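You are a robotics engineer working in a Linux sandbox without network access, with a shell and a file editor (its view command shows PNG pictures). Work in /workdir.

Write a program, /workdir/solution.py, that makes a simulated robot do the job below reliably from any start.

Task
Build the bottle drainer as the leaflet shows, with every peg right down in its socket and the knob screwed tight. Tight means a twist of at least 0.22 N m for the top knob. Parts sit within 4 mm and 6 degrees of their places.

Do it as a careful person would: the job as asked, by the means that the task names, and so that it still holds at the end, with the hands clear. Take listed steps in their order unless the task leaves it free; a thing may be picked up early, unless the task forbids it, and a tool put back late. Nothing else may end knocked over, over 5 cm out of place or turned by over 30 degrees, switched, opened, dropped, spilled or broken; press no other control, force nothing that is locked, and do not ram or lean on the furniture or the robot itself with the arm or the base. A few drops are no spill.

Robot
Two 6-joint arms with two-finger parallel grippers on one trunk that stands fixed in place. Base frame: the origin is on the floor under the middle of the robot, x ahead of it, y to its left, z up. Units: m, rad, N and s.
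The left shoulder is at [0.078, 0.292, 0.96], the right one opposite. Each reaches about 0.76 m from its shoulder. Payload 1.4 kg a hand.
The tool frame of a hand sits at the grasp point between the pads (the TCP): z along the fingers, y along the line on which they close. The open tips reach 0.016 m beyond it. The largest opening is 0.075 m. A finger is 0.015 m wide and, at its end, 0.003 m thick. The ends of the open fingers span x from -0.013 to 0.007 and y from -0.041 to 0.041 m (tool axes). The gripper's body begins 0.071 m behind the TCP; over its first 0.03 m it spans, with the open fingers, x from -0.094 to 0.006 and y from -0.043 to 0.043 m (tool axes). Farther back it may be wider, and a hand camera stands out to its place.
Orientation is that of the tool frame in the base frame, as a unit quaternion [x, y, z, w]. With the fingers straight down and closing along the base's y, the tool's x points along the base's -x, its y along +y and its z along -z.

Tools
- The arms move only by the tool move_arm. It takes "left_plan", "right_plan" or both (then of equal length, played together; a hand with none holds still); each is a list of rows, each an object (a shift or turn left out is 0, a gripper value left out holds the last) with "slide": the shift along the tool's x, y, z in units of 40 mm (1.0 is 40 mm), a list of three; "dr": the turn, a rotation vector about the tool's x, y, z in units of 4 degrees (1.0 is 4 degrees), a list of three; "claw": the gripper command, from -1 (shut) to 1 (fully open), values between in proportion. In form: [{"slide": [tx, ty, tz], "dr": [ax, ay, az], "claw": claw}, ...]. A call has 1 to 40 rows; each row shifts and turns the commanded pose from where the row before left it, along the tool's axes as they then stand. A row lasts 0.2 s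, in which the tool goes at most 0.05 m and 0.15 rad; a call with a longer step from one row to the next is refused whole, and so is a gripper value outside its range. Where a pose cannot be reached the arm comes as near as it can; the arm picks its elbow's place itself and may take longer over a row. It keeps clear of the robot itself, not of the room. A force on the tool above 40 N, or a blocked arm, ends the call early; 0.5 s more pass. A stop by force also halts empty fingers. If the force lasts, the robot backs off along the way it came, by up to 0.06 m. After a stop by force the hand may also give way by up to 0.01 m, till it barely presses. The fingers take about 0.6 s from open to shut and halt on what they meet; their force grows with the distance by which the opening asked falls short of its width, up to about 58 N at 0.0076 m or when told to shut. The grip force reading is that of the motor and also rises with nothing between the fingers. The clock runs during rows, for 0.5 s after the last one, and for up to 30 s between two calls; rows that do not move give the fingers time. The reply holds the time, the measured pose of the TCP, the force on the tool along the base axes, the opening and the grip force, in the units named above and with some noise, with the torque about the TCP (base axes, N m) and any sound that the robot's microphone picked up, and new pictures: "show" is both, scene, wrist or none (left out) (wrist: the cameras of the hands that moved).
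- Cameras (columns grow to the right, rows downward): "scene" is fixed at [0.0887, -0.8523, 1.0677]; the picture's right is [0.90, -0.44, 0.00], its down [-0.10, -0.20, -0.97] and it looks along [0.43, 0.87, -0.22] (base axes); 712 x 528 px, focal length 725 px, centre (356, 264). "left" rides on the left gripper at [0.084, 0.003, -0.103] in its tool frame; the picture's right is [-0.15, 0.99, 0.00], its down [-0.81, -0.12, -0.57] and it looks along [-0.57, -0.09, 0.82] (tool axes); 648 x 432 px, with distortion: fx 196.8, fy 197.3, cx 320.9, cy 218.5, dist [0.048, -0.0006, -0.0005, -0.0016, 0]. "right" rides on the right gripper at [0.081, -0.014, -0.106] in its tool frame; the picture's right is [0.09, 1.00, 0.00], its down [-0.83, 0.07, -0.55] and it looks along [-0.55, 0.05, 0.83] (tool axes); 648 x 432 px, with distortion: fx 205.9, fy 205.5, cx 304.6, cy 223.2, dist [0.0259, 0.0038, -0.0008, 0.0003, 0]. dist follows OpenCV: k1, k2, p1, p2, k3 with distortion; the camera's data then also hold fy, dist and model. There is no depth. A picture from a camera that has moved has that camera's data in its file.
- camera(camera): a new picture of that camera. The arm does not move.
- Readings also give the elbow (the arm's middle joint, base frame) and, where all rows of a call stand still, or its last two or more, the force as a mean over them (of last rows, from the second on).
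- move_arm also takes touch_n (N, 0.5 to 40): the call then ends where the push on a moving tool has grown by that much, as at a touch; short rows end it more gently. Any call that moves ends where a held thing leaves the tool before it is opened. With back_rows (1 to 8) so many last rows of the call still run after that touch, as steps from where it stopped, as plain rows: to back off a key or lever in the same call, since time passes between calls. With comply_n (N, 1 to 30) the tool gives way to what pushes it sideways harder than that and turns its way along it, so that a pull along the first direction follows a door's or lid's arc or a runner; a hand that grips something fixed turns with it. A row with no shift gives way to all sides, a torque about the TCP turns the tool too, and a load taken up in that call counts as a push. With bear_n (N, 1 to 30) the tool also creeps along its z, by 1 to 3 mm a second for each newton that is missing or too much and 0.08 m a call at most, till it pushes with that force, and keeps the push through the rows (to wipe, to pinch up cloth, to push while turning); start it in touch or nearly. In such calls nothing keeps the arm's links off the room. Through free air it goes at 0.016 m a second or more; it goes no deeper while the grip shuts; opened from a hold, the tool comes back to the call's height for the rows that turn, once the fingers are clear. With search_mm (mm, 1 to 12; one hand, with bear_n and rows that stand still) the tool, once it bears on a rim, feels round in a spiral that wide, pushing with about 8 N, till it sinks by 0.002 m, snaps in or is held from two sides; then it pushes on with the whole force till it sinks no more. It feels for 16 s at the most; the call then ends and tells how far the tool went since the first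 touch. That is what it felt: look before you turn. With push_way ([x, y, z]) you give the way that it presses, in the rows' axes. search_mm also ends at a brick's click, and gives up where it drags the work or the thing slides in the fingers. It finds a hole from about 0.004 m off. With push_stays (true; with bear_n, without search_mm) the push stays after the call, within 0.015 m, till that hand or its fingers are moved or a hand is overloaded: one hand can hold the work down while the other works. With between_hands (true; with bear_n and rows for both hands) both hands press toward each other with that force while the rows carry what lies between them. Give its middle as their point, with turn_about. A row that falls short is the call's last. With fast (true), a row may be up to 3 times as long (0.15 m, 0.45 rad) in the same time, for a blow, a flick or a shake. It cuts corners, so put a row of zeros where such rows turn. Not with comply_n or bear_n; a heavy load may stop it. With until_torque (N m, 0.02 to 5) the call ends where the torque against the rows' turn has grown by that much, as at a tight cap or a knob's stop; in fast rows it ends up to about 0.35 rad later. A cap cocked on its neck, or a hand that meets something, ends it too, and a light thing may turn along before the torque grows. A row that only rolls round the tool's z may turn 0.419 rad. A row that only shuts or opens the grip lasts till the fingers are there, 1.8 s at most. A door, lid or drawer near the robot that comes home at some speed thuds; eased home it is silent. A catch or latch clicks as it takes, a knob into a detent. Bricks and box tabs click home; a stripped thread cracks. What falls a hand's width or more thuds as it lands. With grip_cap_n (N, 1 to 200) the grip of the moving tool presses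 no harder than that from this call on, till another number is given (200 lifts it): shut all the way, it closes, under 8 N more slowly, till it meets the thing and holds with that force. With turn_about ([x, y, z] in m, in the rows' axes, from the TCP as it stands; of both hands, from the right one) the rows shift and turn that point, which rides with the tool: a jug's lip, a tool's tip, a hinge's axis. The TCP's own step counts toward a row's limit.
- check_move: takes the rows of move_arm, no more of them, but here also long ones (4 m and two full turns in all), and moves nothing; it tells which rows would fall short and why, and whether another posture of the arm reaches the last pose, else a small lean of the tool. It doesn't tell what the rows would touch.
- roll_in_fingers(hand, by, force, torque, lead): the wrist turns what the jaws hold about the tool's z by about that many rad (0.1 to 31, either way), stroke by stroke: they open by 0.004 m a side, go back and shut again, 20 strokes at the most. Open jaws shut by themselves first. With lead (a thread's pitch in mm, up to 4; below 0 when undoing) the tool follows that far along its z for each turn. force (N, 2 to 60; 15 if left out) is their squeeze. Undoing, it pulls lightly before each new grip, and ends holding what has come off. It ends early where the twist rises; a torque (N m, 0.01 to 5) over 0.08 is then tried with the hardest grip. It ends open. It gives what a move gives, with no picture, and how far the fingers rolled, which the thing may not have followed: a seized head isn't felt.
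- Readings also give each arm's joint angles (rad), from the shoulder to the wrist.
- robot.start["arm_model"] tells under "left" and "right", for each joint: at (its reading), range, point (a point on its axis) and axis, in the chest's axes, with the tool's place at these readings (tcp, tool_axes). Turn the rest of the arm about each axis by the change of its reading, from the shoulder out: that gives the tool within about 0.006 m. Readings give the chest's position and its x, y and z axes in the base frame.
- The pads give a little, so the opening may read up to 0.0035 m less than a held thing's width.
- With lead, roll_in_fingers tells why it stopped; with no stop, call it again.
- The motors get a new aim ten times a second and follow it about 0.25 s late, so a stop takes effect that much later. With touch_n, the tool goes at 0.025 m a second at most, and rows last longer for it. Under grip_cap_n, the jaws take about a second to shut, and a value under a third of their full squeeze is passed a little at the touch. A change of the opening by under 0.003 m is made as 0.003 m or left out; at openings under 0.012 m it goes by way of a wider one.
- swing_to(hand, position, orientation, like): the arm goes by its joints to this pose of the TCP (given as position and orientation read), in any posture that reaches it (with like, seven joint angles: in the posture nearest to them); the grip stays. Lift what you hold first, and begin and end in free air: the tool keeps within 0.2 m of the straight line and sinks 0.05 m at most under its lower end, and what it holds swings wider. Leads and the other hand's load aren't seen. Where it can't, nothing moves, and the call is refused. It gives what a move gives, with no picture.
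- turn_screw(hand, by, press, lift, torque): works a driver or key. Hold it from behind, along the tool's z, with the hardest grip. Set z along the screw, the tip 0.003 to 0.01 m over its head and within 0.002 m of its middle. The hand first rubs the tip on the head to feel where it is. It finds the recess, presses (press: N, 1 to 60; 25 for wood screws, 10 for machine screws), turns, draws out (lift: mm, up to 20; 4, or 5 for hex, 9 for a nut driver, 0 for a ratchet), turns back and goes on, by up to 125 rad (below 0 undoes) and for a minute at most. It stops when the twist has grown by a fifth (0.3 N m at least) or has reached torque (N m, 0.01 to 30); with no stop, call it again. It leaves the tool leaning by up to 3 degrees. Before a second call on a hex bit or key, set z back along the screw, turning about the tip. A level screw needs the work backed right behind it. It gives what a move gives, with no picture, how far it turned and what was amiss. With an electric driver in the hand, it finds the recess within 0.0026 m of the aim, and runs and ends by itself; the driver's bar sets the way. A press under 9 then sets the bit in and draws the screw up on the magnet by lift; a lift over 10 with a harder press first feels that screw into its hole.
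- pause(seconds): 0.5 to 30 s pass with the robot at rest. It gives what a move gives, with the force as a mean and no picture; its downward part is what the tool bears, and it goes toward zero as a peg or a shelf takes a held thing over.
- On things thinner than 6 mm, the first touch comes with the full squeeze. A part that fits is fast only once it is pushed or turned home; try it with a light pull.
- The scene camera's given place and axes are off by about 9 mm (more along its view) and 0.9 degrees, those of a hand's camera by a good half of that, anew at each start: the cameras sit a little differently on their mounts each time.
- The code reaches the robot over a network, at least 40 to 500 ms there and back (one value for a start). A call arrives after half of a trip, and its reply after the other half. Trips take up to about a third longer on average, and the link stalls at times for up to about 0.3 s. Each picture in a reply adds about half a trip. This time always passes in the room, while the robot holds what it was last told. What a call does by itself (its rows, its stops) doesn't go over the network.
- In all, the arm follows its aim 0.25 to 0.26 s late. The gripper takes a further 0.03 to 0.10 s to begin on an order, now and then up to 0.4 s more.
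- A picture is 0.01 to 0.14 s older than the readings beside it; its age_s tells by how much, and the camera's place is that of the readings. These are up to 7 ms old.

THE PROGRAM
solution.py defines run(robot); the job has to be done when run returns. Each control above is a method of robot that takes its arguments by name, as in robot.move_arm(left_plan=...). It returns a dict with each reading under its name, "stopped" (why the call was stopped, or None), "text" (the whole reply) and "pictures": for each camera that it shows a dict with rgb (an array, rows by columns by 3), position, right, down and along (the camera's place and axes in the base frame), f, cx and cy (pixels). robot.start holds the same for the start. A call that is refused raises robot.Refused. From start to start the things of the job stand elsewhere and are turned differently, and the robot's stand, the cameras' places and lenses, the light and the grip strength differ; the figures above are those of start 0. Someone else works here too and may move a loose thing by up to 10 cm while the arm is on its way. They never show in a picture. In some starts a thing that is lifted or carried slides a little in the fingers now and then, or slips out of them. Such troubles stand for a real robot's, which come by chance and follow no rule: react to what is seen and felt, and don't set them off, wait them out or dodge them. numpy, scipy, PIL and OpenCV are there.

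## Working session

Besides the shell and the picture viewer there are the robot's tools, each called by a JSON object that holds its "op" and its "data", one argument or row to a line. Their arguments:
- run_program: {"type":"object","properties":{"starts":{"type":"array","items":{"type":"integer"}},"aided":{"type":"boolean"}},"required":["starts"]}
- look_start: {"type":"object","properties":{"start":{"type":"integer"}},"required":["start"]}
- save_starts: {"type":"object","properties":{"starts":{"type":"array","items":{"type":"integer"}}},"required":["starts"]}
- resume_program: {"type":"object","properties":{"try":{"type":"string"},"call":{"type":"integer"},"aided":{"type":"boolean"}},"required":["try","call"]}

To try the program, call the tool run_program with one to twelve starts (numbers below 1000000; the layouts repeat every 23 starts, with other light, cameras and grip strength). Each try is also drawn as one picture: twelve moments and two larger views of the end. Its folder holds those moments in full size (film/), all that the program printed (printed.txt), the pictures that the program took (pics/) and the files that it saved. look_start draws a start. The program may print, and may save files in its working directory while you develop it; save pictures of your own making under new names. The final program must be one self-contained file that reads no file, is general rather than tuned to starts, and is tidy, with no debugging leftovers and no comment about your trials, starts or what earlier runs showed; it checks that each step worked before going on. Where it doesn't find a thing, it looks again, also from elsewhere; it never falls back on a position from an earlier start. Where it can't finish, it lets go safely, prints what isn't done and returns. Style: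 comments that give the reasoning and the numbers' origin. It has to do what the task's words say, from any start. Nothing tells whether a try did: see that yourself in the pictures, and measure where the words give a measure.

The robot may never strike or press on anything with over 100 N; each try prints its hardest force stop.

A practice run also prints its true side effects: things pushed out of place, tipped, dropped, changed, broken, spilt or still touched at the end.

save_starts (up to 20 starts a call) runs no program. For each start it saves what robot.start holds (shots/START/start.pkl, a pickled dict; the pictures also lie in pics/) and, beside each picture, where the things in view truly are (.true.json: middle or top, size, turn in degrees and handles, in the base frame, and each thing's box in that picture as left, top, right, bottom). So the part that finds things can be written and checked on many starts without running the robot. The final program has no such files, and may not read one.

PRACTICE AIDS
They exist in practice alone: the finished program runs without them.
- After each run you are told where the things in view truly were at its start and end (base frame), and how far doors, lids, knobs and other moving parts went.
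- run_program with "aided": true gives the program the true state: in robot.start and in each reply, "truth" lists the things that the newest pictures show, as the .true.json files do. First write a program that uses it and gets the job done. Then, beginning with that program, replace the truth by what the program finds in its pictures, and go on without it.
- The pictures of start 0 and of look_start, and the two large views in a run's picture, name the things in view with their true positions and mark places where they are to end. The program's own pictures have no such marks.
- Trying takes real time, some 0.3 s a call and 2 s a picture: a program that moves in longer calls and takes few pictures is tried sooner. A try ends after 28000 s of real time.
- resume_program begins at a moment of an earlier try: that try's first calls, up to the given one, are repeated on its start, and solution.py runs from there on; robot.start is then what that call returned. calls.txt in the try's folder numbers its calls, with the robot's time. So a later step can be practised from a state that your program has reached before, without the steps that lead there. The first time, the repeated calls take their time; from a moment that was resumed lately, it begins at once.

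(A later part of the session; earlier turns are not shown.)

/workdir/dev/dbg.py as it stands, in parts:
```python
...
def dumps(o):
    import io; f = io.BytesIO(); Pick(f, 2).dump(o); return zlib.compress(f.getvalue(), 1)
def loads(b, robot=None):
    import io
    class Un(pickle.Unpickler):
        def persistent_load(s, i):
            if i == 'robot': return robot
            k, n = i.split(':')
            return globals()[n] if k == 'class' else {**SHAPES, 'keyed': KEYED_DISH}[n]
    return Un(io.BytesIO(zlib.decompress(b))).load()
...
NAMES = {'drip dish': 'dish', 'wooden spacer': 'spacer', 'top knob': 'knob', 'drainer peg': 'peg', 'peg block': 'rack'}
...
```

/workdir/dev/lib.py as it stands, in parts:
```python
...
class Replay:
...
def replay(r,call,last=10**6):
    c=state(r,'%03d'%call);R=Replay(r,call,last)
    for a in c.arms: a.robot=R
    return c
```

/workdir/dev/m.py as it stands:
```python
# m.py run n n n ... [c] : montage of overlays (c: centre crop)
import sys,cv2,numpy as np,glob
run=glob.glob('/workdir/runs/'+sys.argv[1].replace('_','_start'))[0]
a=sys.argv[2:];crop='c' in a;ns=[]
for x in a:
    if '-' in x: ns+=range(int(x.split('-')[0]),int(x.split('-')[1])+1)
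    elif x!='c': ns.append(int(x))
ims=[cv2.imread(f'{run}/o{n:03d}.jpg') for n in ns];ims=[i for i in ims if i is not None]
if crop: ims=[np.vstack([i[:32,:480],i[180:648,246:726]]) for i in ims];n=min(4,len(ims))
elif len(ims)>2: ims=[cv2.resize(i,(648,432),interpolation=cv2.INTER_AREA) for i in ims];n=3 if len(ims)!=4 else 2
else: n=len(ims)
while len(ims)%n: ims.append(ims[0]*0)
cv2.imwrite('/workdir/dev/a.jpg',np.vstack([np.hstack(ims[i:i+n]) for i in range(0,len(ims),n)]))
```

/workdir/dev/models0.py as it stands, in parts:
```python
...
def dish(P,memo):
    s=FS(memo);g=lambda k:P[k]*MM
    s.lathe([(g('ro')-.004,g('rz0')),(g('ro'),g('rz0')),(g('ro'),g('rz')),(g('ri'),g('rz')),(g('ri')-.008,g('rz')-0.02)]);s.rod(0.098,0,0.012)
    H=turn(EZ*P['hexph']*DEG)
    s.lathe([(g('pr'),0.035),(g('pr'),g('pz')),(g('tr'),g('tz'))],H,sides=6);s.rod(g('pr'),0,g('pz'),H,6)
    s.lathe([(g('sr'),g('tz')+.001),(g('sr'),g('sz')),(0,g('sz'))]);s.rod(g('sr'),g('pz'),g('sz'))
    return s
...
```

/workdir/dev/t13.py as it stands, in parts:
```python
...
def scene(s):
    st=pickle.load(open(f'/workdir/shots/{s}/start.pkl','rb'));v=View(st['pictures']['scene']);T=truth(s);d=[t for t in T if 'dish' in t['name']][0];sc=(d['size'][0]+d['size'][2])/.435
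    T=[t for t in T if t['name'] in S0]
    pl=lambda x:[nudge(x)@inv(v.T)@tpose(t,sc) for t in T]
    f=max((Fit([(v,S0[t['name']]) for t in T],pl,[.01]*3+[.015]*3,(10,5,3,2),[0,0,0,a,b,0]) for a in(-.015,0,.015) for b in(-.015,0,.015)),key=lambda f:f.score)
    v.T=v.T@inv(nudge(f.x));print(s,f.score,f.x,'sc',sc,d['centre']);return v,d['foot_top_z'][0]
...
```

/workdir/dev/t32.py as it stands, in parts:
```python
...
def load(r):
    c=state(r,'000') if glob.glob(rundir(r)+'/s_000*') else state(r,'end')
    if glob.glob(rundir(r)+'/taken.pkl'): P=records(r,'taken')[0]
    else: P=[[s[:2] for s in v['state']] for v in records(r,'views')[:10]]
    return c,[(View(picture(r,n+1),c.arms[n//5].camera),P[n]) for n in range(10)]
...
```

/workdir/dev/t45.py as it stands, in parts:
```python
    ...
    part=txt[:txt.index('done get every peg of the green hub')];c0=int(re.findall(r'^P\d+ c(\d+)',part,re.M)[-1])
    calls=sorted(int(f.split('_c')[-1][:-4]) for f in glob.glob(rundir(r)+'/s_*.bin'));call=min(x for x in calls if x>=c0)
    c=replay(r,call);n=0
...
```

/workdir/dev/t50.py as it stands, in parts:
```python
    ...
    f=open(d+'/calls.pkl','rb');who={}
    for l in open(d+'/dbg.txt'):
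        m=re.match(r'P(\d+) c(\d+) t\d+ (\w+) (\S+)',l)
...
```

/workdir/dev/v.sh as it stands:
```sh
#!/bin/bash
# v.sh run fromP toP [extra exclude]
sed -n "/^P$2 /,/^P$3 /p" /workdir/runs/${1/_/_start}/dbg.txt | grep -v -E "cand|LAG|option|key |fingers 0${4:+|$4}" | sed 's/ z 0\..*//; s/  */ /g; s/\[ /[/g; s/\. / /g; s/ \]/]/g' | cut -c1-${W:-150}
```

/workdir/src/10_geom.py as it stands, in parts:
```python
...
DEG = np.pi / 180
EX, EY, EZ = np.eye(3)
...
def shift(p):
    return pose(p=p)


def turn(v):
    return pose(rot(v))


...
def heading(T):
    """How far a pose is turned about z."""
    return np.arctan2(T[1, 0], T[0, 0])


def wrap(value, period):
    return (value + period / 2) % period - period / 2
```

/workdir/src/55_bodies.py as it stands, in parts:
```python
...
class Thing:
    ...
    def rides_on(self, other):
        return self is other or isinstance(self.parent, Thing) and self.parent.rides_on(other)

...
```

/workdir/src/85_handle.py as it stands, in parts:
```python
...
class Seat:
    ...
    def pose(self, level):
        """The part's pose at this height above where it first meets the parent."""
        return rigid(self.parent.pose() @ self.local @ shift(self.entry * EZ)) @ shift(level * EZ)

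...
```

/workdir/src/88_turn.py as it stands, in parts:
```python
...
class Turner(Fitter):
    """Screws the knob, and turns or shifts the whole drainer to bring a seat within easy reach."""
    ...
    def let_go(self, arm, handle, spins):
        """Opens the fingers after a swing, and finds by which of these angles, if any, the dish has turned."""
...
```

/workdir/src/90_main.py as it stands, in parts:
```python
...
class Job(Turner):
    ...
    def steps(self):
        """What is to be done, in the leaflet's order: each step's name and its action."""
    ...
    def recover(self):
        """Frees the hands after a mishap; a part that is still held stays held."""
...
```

```bash
cd /workdir/dev; W=200 bash v.sh 037_104 36 47 "near|walk|vs truth"; echo ======; W=200 bash v.sh 037_47 42 51 "near|push"
```

```text
P36 c187 t432 right confirm<close_in<grasp [-0.3 0.4 0.3] dis 0.78/741 gre 0.78/537 kno 0.76/14 rac 0.74/140 peg 0.91/72 peg 0.90/67 peg 0.85/91 peg 0.92/45
 at grasp [0.2 -0.5 0.3]
 shut 0.0166 0.0168
 likeliest dish [21]
 second try 19 False [469.711 0.644] [507.4 0.692]
P37 c201 t470 right let_go<shove<plan [0.7 -0.2 -0.5] dis 0.37/719 gre 0.18/468 red 0.57/171 spa 0.69/65 rac 0.62/216 peg 0.15/61 peg 0.12/63 peg 0.10/91 peg 0.36/24
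 turned 19 [0.543 -0.048]
 costs [np.float64(0.5), np.float64(1.0)] ('right', 20)
P38 c204 t481 right confirm<grasp<take [0.6 0 0.1] dis 0.42/535 gre 0.20/332 red 0.59/98 spa 0.87/33 kno 0.80/13 rac 0.81/373 peg 0.01/2 peg 0.07/46 peg 0.23/9
P39 c206 t487 right confirm<close_in<grasp [-0.3 0.2 -0.4] dis 0.42/433 gre 0.26/290 red 0.51/70 spa 0.79/16 rac 0.77/398 peg 0.16/48
 at grasp [0.4 -0.5 -0.9]
 shut 0.0122 0.0136
P40 c209 t493 right watch<lift<fetch [0.2 -0.1 0.1] dis 0.44/531 gre 0.22/332 spa 0.85/27 kno 0.85/13 rac 0.81/326 peg 0.14/2 peg 0.09/46 peg 0.33/9 peg 0.89/59
 in hand [33.9 0.2 97.4] [-0.336 -0.003 -0.942] x [-1 0.2 0.2 -2.8 -8.4 0.7] gap 0.0122
 second try 1 False [52.472 0.895] [60.133 0.962]
 found dish [0.541 -0.046] 0.55
P41 c211 t501 right watch<enter<fill [0.5 0.5 1] dis 0.55/717 gre 0.55/443 red 0.66/269 kno! 0.00/18 rac 0.84/245 rac 0.83/89 peg 0.63/47 peg 0.13/24 peg 0.56/37 peg 0.76/68 peg 0.71/59
 in hand [34.3 0.1 97.1] [-0.34 -0.002 -0.94] x [-0.6 0.1 -0.1 -2.3 -4.3 -0.6] gap 0.0122
 second try 1 False [42.274 0.713] [48.898 0.77]
 at 30 [-12.9 38.5 21.4]
 tip -0.4
P42 c213 t512 right watch<enter<fill [-0.1 -0.6 0.3] dis 0.47/704 gre 0.34/420 red 0.50/156 spa 0.72/34 kno 0.79/34 rac 0.77/358 peg 0.48/36 peg 0.04/20 peg 0.10/34 peg 0.33/75 peg 0.65/59
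 in hand [34.3 -0.4 97.3] [-0.341 0.003 -0.94] x [-0.6 -0.4 0.1 2.7 -2.8 -1.7] gap 0.0122
 second try 1 False [40.852 0.695] [44.959 0.703]
 at 10 [-1.5 8.1 11.4]
 in [4.2 6.8 -0.9] [1.3 0.8 -0.3] [-4 -3.5 3]
 in [4.1 6.8 -1] [1.4 0.8 0.3] [-3.6 -3.2 3.5]
 in [4.1 6.5 -1.1] [1.4 0.8 0.4] [-5.7 -3.8 5.5]
 in [4.1 7.1 -1.2] [1.6 0.7 0.3] [-7.8 -6.2 8.9]
TROUBLE fit peg 5 in the green hub the peg did not go in P 42 c 222 enter<fill<persist
P43 c226 t542 left cross_check<fill<persist [0.1 0.5 0] dis 0.58/413 gre 0.56/232 red 0.47/89 spa 0.52/26 kno 0.71/58 rac 0.85/88 rac 0.65/163 peg 0.57/32 peg 0.42/11 peg 0.76/32 peg 0.62/21 peg 0.78/
 likeliest peg [-6, -6, 27, 28, 28, 10, 11]
 crossed 0.79 58 [-1.2 -0 1.3] [0.5 1 -0.3]
P44 c227 t542 right cross_check<fill<persist [-0.4 -0.2 0.1] dis 0.59/690 gre 0.52/397 kno 0.75/16 rac 0.77/121 peg 0.75/36 peg 0.20/57 peg 0.84/19 peg 0.66/44 peg 0.90/58
 in hand [33.8 0.1 97.8] [-0.343 -0.001 -0.939] x [-16.9 0.5 8 -3.1 -172.8 4.1] gap 0.0122
P45 c230 t552 right watch<enter<fill [-0.1 0.2 0.1] dis 0.44/649 gre 0.33/386 red 0.68/174 kno 0.78/11 rac 0.81/274 peg 0.20/38 peg 0.10/49 peg 0.35/16 peg 0.67/56 peg 0.76/59
 in hand [34.1 0.1 97.8] [-0.346 -0.002 -0.938] x [-16.5 0.5 7.9 -3.7 -169.6 3.6] gap 0.0122
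 at 30 [1.2 -4.2 30.6]
P46 c232 t556 right watch<enter<fill [-0.1 0.3 -0] dis 0.43/643 gre 0.33/391 red 0.66/173 kno 0.77/13 rac 0.79/281 peg 0.27/42 peg 0.12/51 peg 0.03/16 peg 0.68/60 peg 0.75/59
 in hand [34.3 0.3 97.7] [-0.348 -0.004 -0.937] x [-16.3 0.7 7.9 -6.6 -167.1 2.9] gap 0.0122
 at 10 [0.6 -2.3 10]
 in [1.3 -3.2 -0.9] [-0.6 -0.3 0.3] [-4.4 -2 3.7]
 in [1.3 -3.1 -0.9] [-0.6 -0.3 0.3] [-5.5 -2.1 3.3]
 in [1.1 -3.2 -1.1] [-0.6 -0.2 0.2] [-7.4 -2.8 6.8]
 in [0.1 -3.7 -1.5] [-0.7 -0.2 0.3] [-9.4 -2.9 7.9]
TROUBLE fit peg 5 in the green hub the peg did not go in P 46 c 241 enter<fill<persist
 second try 19 False [444.199 0.641] [493.555 0.682]
P47 c245 t584 left cross_check<fill<persist [0 0.3 -0.1] dis 0.43/421 gre 0.29/238 red 0.48/89 spa 0.54/26 kno 0.69/60 rac 0.87/78 rac 0.67/163 peg 0.37/32 peg 0.66/4 peg 0.30/32 peg 0.33/20 peg 0.73/
======
P42 c214 t512 right confirm<grasp<shove [-0.1 -0.6 0.1] dis 0.78/437 gre 0.82/261 red 0.60/199 spa 0.71/38 rac 0.65/113 peg 0.87/77 peg 0.87/78 peg 0.82/63
P43 c216 t516 right confirm<close_in<grasp [-0.5 0.2 -0.4] dis 0.78/669 gre 0.79/478 red 0.63/189 spa 0.69/35 rac 0.63/91 peg 0.92/28 peg 0.81/68 peg 0.84/69 peg 0.81/46 peg 0.88/91
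 at grasp [-1.2 1.1 0.3]
 shut 0.0164 0.0165
 walk 11 1.9 9.4 [1.9 -3.7 0.9] [12.8 -1.3 -6.2] 0.34 0.0
 walk 10 -3.5 8.7 [3.1 2.5 0.4] [-2.7 0.9 -8.7] 0.29 0.0
 walk 9 3.3 9.3 [3.9 -5.2 1.9] [10.4 -1.7 -4.2] 0.31 0.4
 walk 8 -0.5 9.2 [0.1 1.4 -0.7] [-9.5 -1.9 -8.3] 0.39 0.4
 walk 7 1.2 9.5 [1.4 -3 2.2] [8.8 -1 -5.7] 0.36 0.7
 walk 6 0.3 9.5 [-0.3 0.2 -0.6] [-7.2 -1.8 -10.6] 0.52 0.7
 walk 5 1.3 9.8 [1.3 -2.1 2] [9.4 -0.4 -5.4] 0.41 1.1
 walk 5 2.1 10.2 [-1.8 -2.2 -1.1] [-9.9 -0.8 -9.7] 0.33 0.7
 walk 4 0.5 10.3 [0.4 -1 1.7] [8.8 -1.1 -5.6] 0.3 1.1
 walk 4 0.6 10.4 [-0.4 -2.6 -0.9] [-10.6 -1.1 -9.1] 0.38 0.4
 walk 3 0.3 10.5 [0.2 -0.9 1.9] [8.2 -1.8 -6.7] 0.37 0.7
 walk 2 -2.7 10.0 [2.8 -3.1 -0.3] [-10.2 -2.6 -7.7] 0.35 0.7
 walk 1 -1.3 9.7 [-1.5 -1.7 0.5] [6.2 -3.5 -6] 0.14 1.1
 walk 1 1.1 9.9 [-0.7 -5.8 -0] [-9.8 -2.3 -8.5] 0.15 0.7
 likeliest dish [17]
 second try 19 False [247.34 0.739] [266.551 0.8]
P44 c234 t568 right let_go<shove<plan [-0 -0.2 -0] dis! 0.30/629 gre 0.22/440 red 0.72/120 rac 0.75/208 peg 0.12/49 peg 0.18/44 peg 0.23/74 peg 0.10/29 peg 0.22/69
 turned 6 [0.518 -0.085]
 vs truth dis [9 -6.5 0.9] -16.9; gre [8 -5 0.8] -9.3; red [0.7 -0.1 0.2] -0.4; peg [2.1 -13.1 0.1]; peg [4.5 4.1 1.2]; peg [11.9 -14.3 0.1]; peg [14.5 2.4 0.6]; peg [18.1 -7.5 0.4]; spa [0.3 0.2 0.4]
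 costs [np.float64(0.5)] ('right', 25)
 found knob [0.599 -0.415] 0.66
P45 c237 t578 right confirm<grasp<take [-0.1 -0.4 -0.1] dis! 0.29/105 kno 0.66/27 rac 0.88/287 peg 0.16/27
P46 c239 t582 right confirm<close_in<grasp [0 0.1 -0.3] dis! 0.23/63 kno 0.61/30 rac 0.86/353
 at grasp [0.3 -1.1 0]
 shut 0.0119 0.0134
P47 c242 t588 right watch<lift<fetch [0.5 -0.2 0.5] dis! 0.28/98 kno 0.66/27 rac 0.87/228 peg 0.07/23 peg 0.92/62
 in hand [42.1 0.1 91.6] [-0.425 -0.001 -0.905] x [-0.1 0.1 -0 -1.3 -0.7 0.7] gap 0.0119
 second try 1 False [56.969 0.919] [65.251 0.991]
 second try 19 False [327.884 0.8] [382.401 0.837]
P48 c244 t593 right watch<enter<fill [0.1 -0.4 0] dis! 0.26/695 gre 0.24/480 red 0.34/76 spa! 0.22/42 kno 0.54/42 rac 0.73/124 rac 0.82/223 peg 0.32/65 peg 0.46/26 peg 0.86/62 peg 0.14/44 peg 0.30/43 
 in hand [42 0.1 91.7] [-0.423 -0.002 -0.906] x [-0.2 0.1 0 -1.6 -1.9 0.9] gap 0.0119
 second try 1 False [53.81 0.859] [61.41 0.931]
 at 30 [0.5 1.2 31]
 tip 0.0
 second try 19 False [363.443 0.67] [395.783 0.726]
P49 c246 t598 right watch<enter<fill [-0.4 0 -0.2] dis! 0.26/701 gre 0.25/474 red 0.35/93 spa! 0.28/42 kno 0.60/41 rac 0.65/145 rac 0.80/197 peg 0.25/70 peg 0.55/23 peg 0.85/62 peg 0.15/43 peg 0.37/39
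 in hand [42.2 0.1 91.6] [-0.426 -0.002 -0.905] x [0.1 0.1 -0.1 -2 0.6 1.3] gap 0.0119
 second try 1 False [54.386 0.854] [60.913 0.921]
 at 10 [-0.9 0.4 10.7]
 in [1.1 -0.9 -2.9] [-0.1 -0.2 -0.1] [-1.5 -1.1 2.1]
 in [-0.1 0.6 -3.5] [-0.2 0 -0.1] [-2.6 -0.3 0.4]
 in [-2.4 3.4 -3.8] [-0.5 0.5 0.3] [-0.9 0.7 1]
 in [-2.3 3.3 -4.2] [-0.4 0.5 0.3] [-1.2 -1.8 3.1]
 second try 19 False [256.808 0.608] [279.445 0.655]
P50 c265 t637 right release<fill<persist [-0.4 -0.1 -0.1] dis! 0.25/793 gre 0.22/559 red 0.37/95 spa 0.30/41 kno 0.72/31 rac 0.54/142 rac 0.80/153 peg 0.27/75 peg 0.44/26 peg 0.16/67 peg 0.14/45 peg 0
 vs truth dis [9 -6.5 0.8] -16.9; gre [9.1 -6.1 0.8] -15.3; red [0.4 -0.1 0.1] -0.4; peg [0.1 -18.1 0.1]; peg [2.5 8.1 1.2]; peg [14.9 -20.3 0]; peg [18.5 6.4 0.5]; peg [24.1 -7.5 0.4]; peg [9.4 19.5 
 likeliest peg [1, 3, 5, 4, -2, 2]
 proud 14.2 0.36 80 1.5
 second try 19 False [355.682 0.685] [387.593 0.739]
P51 c268 t645 right look_at<settle<fill [0.1 0.2 0.1] dis! 0.21/782 gre 0.16/561 red 0.41/102 spa 0.61/38 kno 0.64/33 rac 0.75/254 rac 0.84/90 peg 0.17/46 peg 0.13/53 peg 0.12/49 peg 0.10/44 peg 0.19/
```

```bash
cd /workdir/dev; W=190 bash v.sh 037_47 52 70 "near|push|second try|in hand"; python m.py 037_47 44 50 55 57 58 59
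```

```text
P52 c271 t661 left look_at<settle<fill [-0.3 0 -0.4] dis! 0.18/490 gre 0.14/317 kno! 0.22/15 rac 0.72/228 peg 0.38/15 peg 0.10/83 peg 0.14/89 peg 0.09/81
 likeliest peg [-11, -11, -13, -15, -17, -16]
 proud 4.1 0.18 93 1.1
 found dish [0.511 -0.08] 0.66
P53 c274 t676 right look_at<settle<fill [0 -1.7 -0.5] dis 0.66/656 gre 0.65/466 red 0.35/76 rac 0.55/126 peg 0.84/45 peg 0.89/42 peg 0.15/37 peg 0.75/42 peg 0.90/51 peg 0.83/42
 likeliest peg [-4, 2, 3, 3, 3, 2]
 proud 19.0 0.37 40 3.0
P54 c277 t693 left look_at<settle<fill [0.2 -0.5 0] dis 0.62/634 gre 0.61/391 kno 0.60/15 rac 0.84/269 peg 0.74/33 peg 0.84/77 peg 0.12/89 peg 0.81/84
 likeliest peg [-15, -17, -17, -20, -20, -20]
 proud -1.7 0.12 82 1.4
TROUBLE fit peg 6 in the green hub the peg is not in its seat P 54 c 277 settle<fill<persist
P55 c280 t709 right look_at<track_down<fetch [-0.4 -0.7 -0.1] dis 0.67/649 gre 0.67/412 red 0.50/130 spa 0.69/34 kno 0.54/47 rac 0.75/242 rac 0.80/109 peg 0.60/25 peg 0.88/45 peg 0.83/57 peg
 likeliest peg [-9]
 in a hole? 0.1 47
P56 c282 t712 right look_at<seek<track_down [0 0.6 0.2] dis 0.71/547 gre 0.68/347 red 0.44/105 spa 0.67/32 kno 0.55/32 rac 0.77/224 rac 0.82/208 peg 0.93/21 peg 0.79/40 peg 0.77/49 peg 0.89/
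P57 c284 t716 right look_at<seek<track_down [-0.1 0.2 0.1] dis 0.67/497 gre 0.64/316 red 0.30/25 spa 0.61/24 rac 0.70/38 peg 0.86/35 peg 0.80/40 peg 0.76/30 peg 0.88/36 peg 0.73/4
P58 c286 t721 right look_at<seek<track_down [-0.3 -0.3 0.1] dis 0.67/676 gre 0.69/460 red 0.65/255 spa 0.64/4 kno 0.53/11 rac 0.84/133 rac 0.79/185 peg 0.79/44 peg 0.91/26 peg 0.86/48 peg 0.
 fallen 3 2.45 [0.504 -0.172 0.812] [-0.37 -0.576 0.729]
 fallen fit 0.79 59 [0.504 -0.173 0.809] [-0.465 -0.542 0.746]
 costs [np.float64(0.3)] ('right', 40)
P59 c288 t730 right confirm<grasp<take [0.6 0.7 -0.2] dis 0.63/498 gre 0.72/196 kno 0.60/13 rac 0.80/254 peg 0.88/45 peg 0.77/69 peg 0.27/101 peg 0.71/20
TROUBLE fit peg 6 in the green hub the peg is not where it was P 59 c 288 confirm<grasp<take<fetch<fill<persist
P60 c290 t736 right look_at<track_down<fetch [0.2 -0.5 -0.1] dis 0.70/615 gre 0.68/420 red 0.46/8 spa 0.71/27 rac 0.76/128 peg 0.73/33 peg 0.85/44 peg 0.76/39 peg 0.90/48 peg 0.89/41
 likeliest peg [-5]
 in a hole? 0.17 37
P61 c292 t740 right look_at<seek<track_down [0.1 0.3 0.1] dis 0.69/546 gre 0.68/346 red 0.45/106 spa 0.65/32 kno 0.54/32 rac 0.77/224 rac 0.80/208 peg 0.96/21 peg 0.81/40 peg 0.77/50 peg 0.8
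P62 c294 t744 right look_at<seek<track_down [-0.1 0.1 -0.1] dis 0.65/493 gre 0.64/320 red 0.36/25 spa 0.60/24 rac 0.69/40 peg 0.83/35 peg 0.82/38 peg 0.72/31 peg 0.88/39 peg 0.72/5
P63 c296 t749 right look_at<seek<track_down [-0.1 -0.1 0] dis 0.68/685 gre 0.69/465 red 0.65/256 kno 0.56/11 rac 0.85/128 rac 0.80/186 peg 0.78/44 peg 0.88/28 peg 0.84/48 peg 0.78/37 peg 0.9
 fallen 3 2.05 [0.501 -0.172 0.811] [-0.431 -0.545 0.719]
 fallen fit 0.85 60 [0.502 -0.17 0.81] [-0.402 -0.633 0.709]
 costs [np.float64(0.4)] ('right', 40)
P64 c298 t758 right confirm<grasp<take [-0.4 -0.3 0] dis 0.62/479 gre 0.71/171 kno 0.60/14 rac 0.79/263 peg 0.90/34 peg 0.80/67 peg 0.26/101 peg 0.53/2
TROUBLE fit peg 6 in the green hub the peg is not where it was P 64 c 298 confirm<grasp<take<fetch<fill<persist
P65 c300 t764 right look_at<track_down<fetch [-0.2 -0.2 -0.4] dis 0.69/802 gre 0.70/554 red 0.61/218 spa 0.83/64 kno 0.40/15 rac 0.86/138 rac 0.81/241 peg 0.80/38 peg 0.85/49 peg 0.89/49 peg
 likeliest peg [-12]
 in a hole? 0.08 54
P66 c302 t768 right look_at<seek<track_down [0.1 0.4 0.2] dis 0.70/544 gre 0.70/345 red 0.43/105 spa 0.70/32 kno 0.57/31 rac 0.76/224 rac 0.81/209 peg 0.96/21 peg 0.82/40 peg 0.80/50 peg 0.8
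P67 c304 t772 right look_at<seek<track_down [0.1 0.1 -0] dis 0.66/495 gre 0.63/321 red 0.35/25 spa 0.62/24 rac 0.69/40 peg 0.82/35 peg 0.81/38 peg 0.73/31 peg 0.87/39 peg 0.82/5
P68 c306 t777 right look_at<seek<track_down [-0.1 -0.2 -0] dis 0.68/678 gre 0.70/462 red 0.66/256 spa 0.66/4 kno 0.53/13 rac 0.84/130 rac 0.79/186 peg 0.77/45 peg 0.87/26 peg 0.84/48 peg 0.7
 fallen 3 2.24 [0.511 -0.161 0.8] [-0.382 -0.552 0.741]
 fallen fit 0.77 51 [0.509 -0.162 0.798] [-0.397 -0.637 0.709]
 costs [np.float64(0.3)] ('right', 40)
P69 c308 t786 right confirm<grasp<take [-0.4 -0.3 -0.1] dis 0.62/518 gre 0.72/209 kno 0.76/12 rac 0.80/254 peg 0.90/59 peg 0.75/65 peg 0.23/95 peg 0.61/3
TROUBLE fit peg 6 in the green hub the peg is not where it was P 69 c 308 confirm<grasp<take<fetch<fill<persist
P70 c310 t793 right look_at<track_down<fetch [0 -0.2 -0.1] dis 0.71/611 gre 0.68/422 red 0.42/64 rac 0.75/113 peg 0.78/36 peg 0.86/44 peg 0.68/39 peg 0.89/47 peg 0.87/40
```

View /workdir/dev/a.jpg

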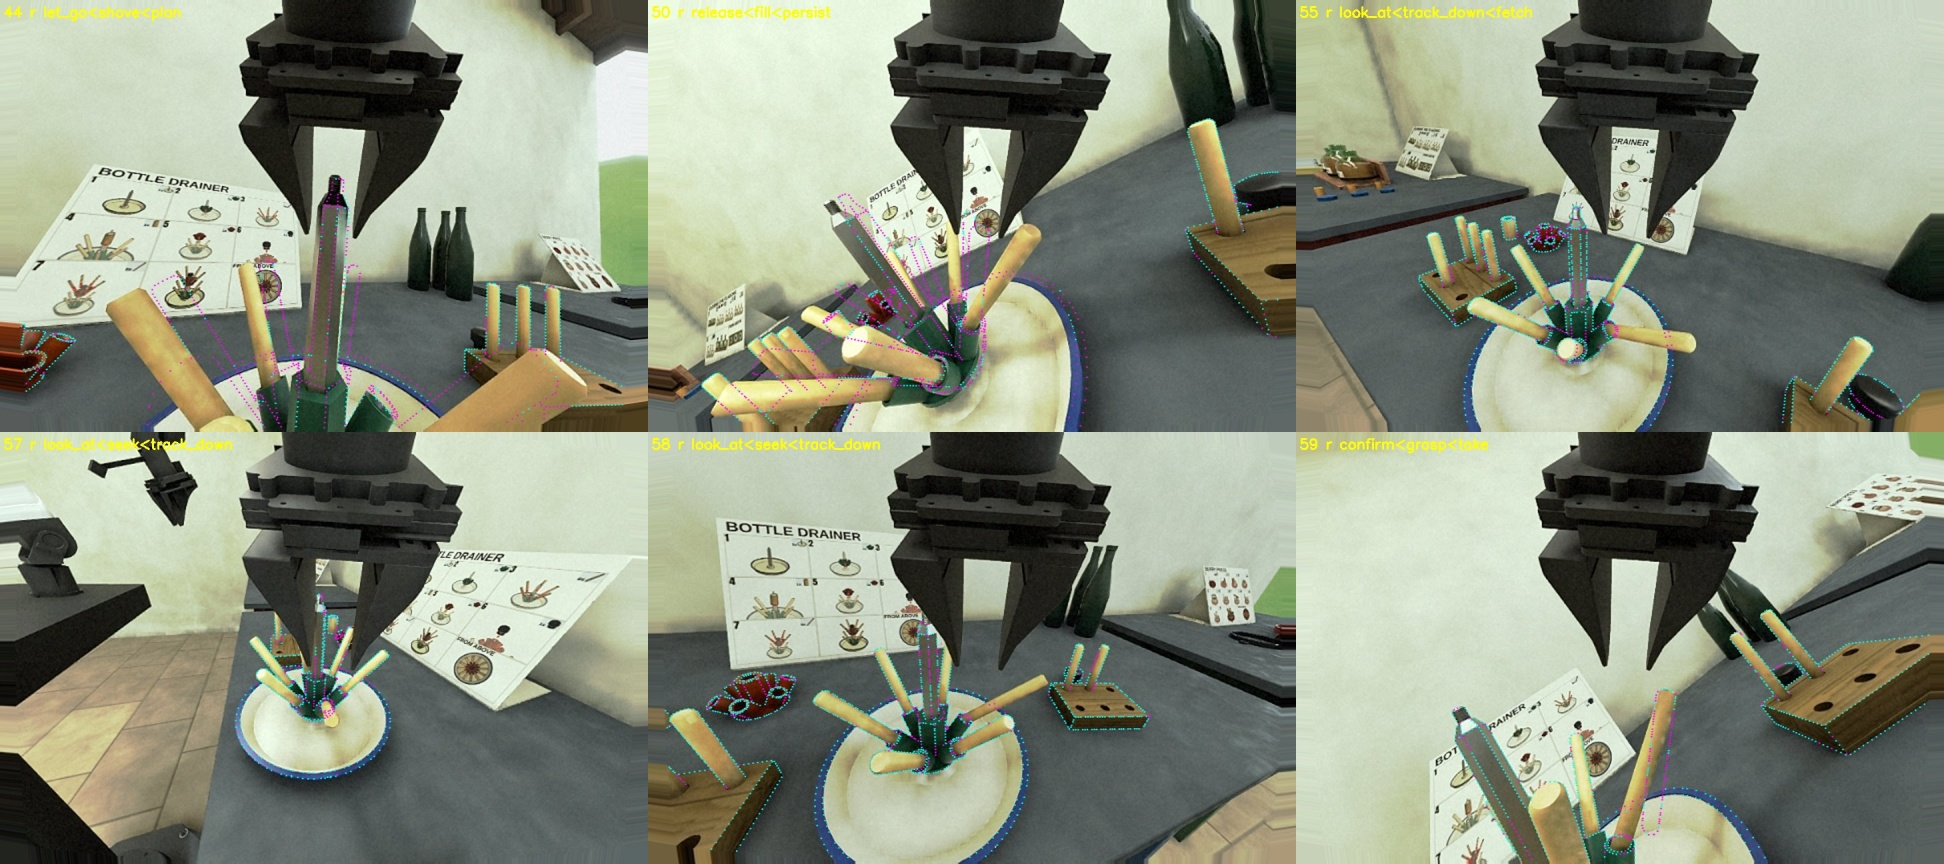

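```bash
cd /workdir/dev; export OMP_NUM_THREADS=1; cat > t51.py <<'E'
# collects the states just before let_go of all shoves, for offline tests
from lib import *
import os
out=[]
class Got(BaseException): pass
def grab(self,arm,handle,spins):
    if len(spins) and 'shove' in [f.name for f in traceback.extract_stack()]:
        R=arm.robot
        for a in self.arms: a.robot=None
        out.append((r,R.i,dumps(self),self.arms.index(arm),self.scene.things.index(handle),spins))
        for a in self.arms: a.robot=R
    orig(self,arm,handle,spins)
orig=Turner.let_go;Turner.let_go=grab
for d in sorted(glob.glob('/workdir/runs/037*')):
    r=d.split('/')[-1].replace('_start','_')
    S=sorted(int(f.split('_c')[-1][:-4]) for f in glob.glob(d+'/s_*.bin'))
    k=0;need={}
    for l in open(d+'/dbg.txt'):
        k+=l.startswith('done')
        if l.startswith('P') and 'let_go<shove' in l:
            c=int(l.split()[1][1:]);need[max(s for s in S if s<c)]=(k,c)
    for s,(k,last) in need.items():
        c=replay(r,s,last+1);n=len(out)
        try: c.recover();c.steps()[k][1]()
        except End as e: print(r,s,last,e,len(out)-n,flush=True)
        except Trouble as e: print(r,s,'T',e)
pickle.dump(out,open('shoves.pkl','wb'))
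E
time python t51.py
```

```text
037_104 28 39 (40, 'move_arm') 1
037_104 183 201 (202, 'move_arm') 1
037_109 192 211 (212, 'move_arm') 1
037_109 615 635 (636, 'move_arm') 1
037_113 138 152 (153, 'move_arm') 1
037_113 183 197 (198, 'move_arm') 1
037_113 228 242 (243, 'move_arm') 1
037_113 321 332 (333, 'move_arm') 1
037_113 647 665 (666, 'move_arm') 1
037_113 694 712 (713, 'move_arm') 1
037_115 169 190 (191, 'move_arm') 1
037_115 675 694 (695, 'move_arm') 1
037_115 724 743 (744, 'move_arm') 1
037_117 206 228 (229, 'move_arm') 1
037_117 309 321 (322, 'move_arm') 1
037_117 638 659 (660, 'move_arm') 1
037_117 691 716 (717, 'move_arm') 1
037_12 28 39 (40, 'move_arm') 1
037_12 181 201 (202, 'move_arm') 1
037_12 324 336 (337, 'move_arm') 1
037_12 683 723 (724, 'move_arm') 2
037_120 168 188 (189, 'move_arm') 1
037_120 254 265 (266, 'move_arm') 1
037_120 595 622 (623, 'move_arm') 1
037_120 653 675 (676, 'move_arm') 1
037_41 28 40 (41, 'move_arm') 1
037_41 211 229 (230, 'move_arm') 1
037_41 637 657 (658, 'move_arm') 1
037_47 211 234 (235, 'move_arm') 1
037_55 202 218 (219, 'move_arm') 1
037_55 304 313 (314, 'move_arm') 1
037_55 609 629 (630, 'move_arm') 1
037_67 138 154 (155, 'move_arm') 1
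037_67 185 201 (202, 'move_arm') 1
037_67 230 248 (249, 'move_arm') 1
037_67 336 346 (347, 'move_arm') 1
037_67 661 675 (676, 'move_arm') 1
037_67 705 736 (737, 'move_arm') 2
037_71 204 226 (227, 'move_arm') 1
037_71 630 649 (650, 'move_arm') 1
real	5m11.442s
user	5m8.904s
sys	0m4.331s
```

```bash
cd /workdir/dev; export OMP_NUM_THREADS=1; cat > t52.py <<'E'
from lib import *
def err(c,T):
    o=[]
    for t in T:
        n=NAMES.get(t['name'],t['name'])
        if n in('dish','green hub'):
            x=[y for y in c.scene.things if y.name==n][0]
            if n=='dish': o+=list((x.pose()[:2,3]-t['centre'][:2])*1e3)
            if x.rides_on(c.dish): o.append(wrap(heading(x.pose())/DEG-t['yaw'],60))
    return np.round(o,1)
rng=np.random.default_rng(1);k=float(sys.argv[1]) if len(sys.argv)>1 else 0
for r,i,b,a,h,spins in pickle.load(open('shoves.pkl','rb')):
    c=loads(b);R=Replay(r,i)
    for x in c.arms: x.robot=R
    T=next(x['truth'] for n,x in R.C[i+1:] if n=='camera')
    c.dish.local=shift(k*np.r_[rng.normal(size=2)*.003,0])@c.dish.local@turn(k*rng.normal()*8*DEG*EZ)
    e0=err(c,T);t=time.time()
    try: c.let_go(c.arms[a],c.scene.things[h],spins)
    except (Trouble,End) as e: print('T',e)
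    print(r,i,c.scene.things[h].name,len(spins),e0,err(c,T),c.dish.lost,round(time.time()-t,1))
E
time python t52.py
```

```text
037_104 36 dish 1 [-2.   5.1 -0.3] [-0.2  1.6 -0.7] False 0.4
037_104 198 dish 1 [ 11.8  -6.9 -20.4 -19.5] [  1.3  -1.4  -0.9 -20.4] False 1.7
037_109 208 dish 1 [-2.8 -1.5 -0.5  1.1] [-0.3 -2.4 -0.6  0.3] False 0.5
037_109 632 knob 13 [-2.1  0.3 -5.1 -2.7] [-0.4  0.2 -1.   0.4] False 4.0
037_113 149 dish 1 [-3.3  0.  -1.2  0. ] [-2.8 -1.6 -1.2 -0.4] False 0.4
037_113 194 dish 1 [-3.7 -0.3 -0.9  1.8] [-2.7 -2.1 -1.3 -0.6] False 0.5
037_113 239 dish 1 [-4.1 -2.1 -0.3  2. ] [-3.3 -3.1 -1.2 -0.1] False 0.5
037_113 329 red hub 1 [-3.1  0.5 -0.5 -0.8] [-3.1 -1.9 -0.2 -0.4] False 0.5
037_113 662 knob 10 [-2.7 -4.4 -0.5 -0.7] [-3.  -2.8 -0.3 -0.2] False 2.1
037_113 709 knob 10 [-3.2 -4.8 -0.5 -1.2] [-3.1 -2.6  0.3 -0. ] False 2.1
037_115 187 dish 1 [-0.5  1.9  0.7  1.1] [-0.  -0.9 -0.7 -0.2] False 0.3
037_115 691 knob 10 [ 1.1 -0.2 -5.2 -2.8] [ 1.2  1.5 -1.   0.1] False 2.2
037_115 740 knob 7 [ 1.9  1.3 -2.5 -1.6] [1.7 1.1 1.1 0.1] False 1.7
037_117 225 dish 1 [ 4.3 -6.3 -9.6 -9.6] [ 2.3 -1.1 -2.  -1. ] False 0.3
037_117 318 red hub 1 [-0.7  3.3 -0.9 -0.3] [-0.7  0.8 -0.5  0.3] False 0.4
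037_117 656 knob 10 [ 2.1  3.3 -4.6 -4.3] [ 0.7  1.4  0.9 -0.5] False 1.9
037_117 713 knob 10 [ 0.7  2.5 -0.4 -1.5] [-0.2  0.5  1.1  0.3] False 2.2
037_12 36 dish 1 [-1.7  3.6 -0.8] [-0.6  1.2 -0.7] False 0.2
037_12 198 dish 1 [ 8.8 -4.8 -5.8 -5.2] [ 0.3  1.1 -0.9 -4.4] False 1.5
037_12 333 red hub 1 [-3.1  4.7  0.2 -0.6] [-1.4  2.3  0.3 -0.3] False 0.3
037_12 701 knob 10 [ 0.8 -2.4 -3.7 -3. ] [ 0.2  0.  -1.6 -0.5] False 1.9
037_12 720 knob 10 [-0.4 -2.5 -4.2 -1.9] [-0.2 -0.2 -2.4  0.7] False 2.0
037_120 185 dish 1 [ 1.3  2.8 -0.  -0.2] [ 0.4 -0.2  0.4 -0.3] False 0.2
037_120 262 dish 1 [ 0.3 -1.1  0.2  0.1] [ 0.6 -1.  -0.  -0.6] False 0.2
037_120 619 knob 13 [-0.4  0.  -2.2 -3.2] [ 1.5 -0.6  0.1 -0.7] False 2.2
037_120 672 knob 13 [ 0.5  0.5 -2.  -2.4] [ 1.8 -0.1  2.  -0.1] False 2.4
037_41 37 dish 1 [-0.8  2.6  0.1] [-1.8  2.6  0.4] False 0.3
037_41 226 dish 1 [-2.   0.7 -0.3  3.2] [-1.5  1.2 -1.3 -0. ] False 0.4
037_41 654 knob 10 [-0.3 -0.4 -4.1 -1.1] [ 1.1 -0.4 -3.2 -0. ] False 2.5
037_47 231 dish 1 [  8.7  -7.4 -23.4 -22.4] [  8.8  -4.3  -1.4 -10.6] False 1.0
037_55 215 dish 1 [-0.9 -1.6 -0.1  1.6] [-0.  -1.5 -0.1 -0.1] False 0.3
037_55 310 red hub 1 [-0.7 -0.1 -0.6 -0.4] [ 0.8 -2.7  0.4  0.5] False 0.4
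037_55 626 knob 13 [ 0.2  0.9  1.4 -1.3] [ 1.5 -0.9  2.6  0.3] False 2.5
037_67 151 dish 1 [-2.8  1.7 -0.   1.3] [-3.   0.3  0.4  0.2] False 0.3
037_67 198 dish 1 [-4.3 -0.5  0.4  3. ] [-2.9 -1.7 -1.4  0.3] False 0.3
037_67 245 dish 1 [-3.5 -1.3 -0.2  3.8] [-2.6 -2.4 -1.8  0.3] False 0.3
037_67 343 red hub 1 [-5.1 -2.5 -0.1  0.6] [-4.8 -3.  -0.3  0.4] False 0.3
037_67 672 knob 7 [-3.8 -5.2 -0.4 -1.1] [-3.2 -4.9  3.1  5. ] False 1.5
037_67 716 knob 7 [-3.8 -4.9  1.6  7.1] [-3.2 -3.2 -1.7  1.3] False 1.5
037_67 733 knob 7 [-3.9 -5.  -2.7  0.7] [-3.8 -1.4 -1.8  1.7] False 1.2
037_71 223 dish 1 [ 6.6 -6.4 -3.4 -5.4] [ 4.  -0.9 -1.1 -1.4] False 0.3
037_71 646 knob 10 [ 2.8 -5.1 -3.7 -4.1] [ 1.2 -1.9 -0.9 -0.6] False 1.8
real	0m51.136s
user	0m49.508s
sys	0m3.202s
```

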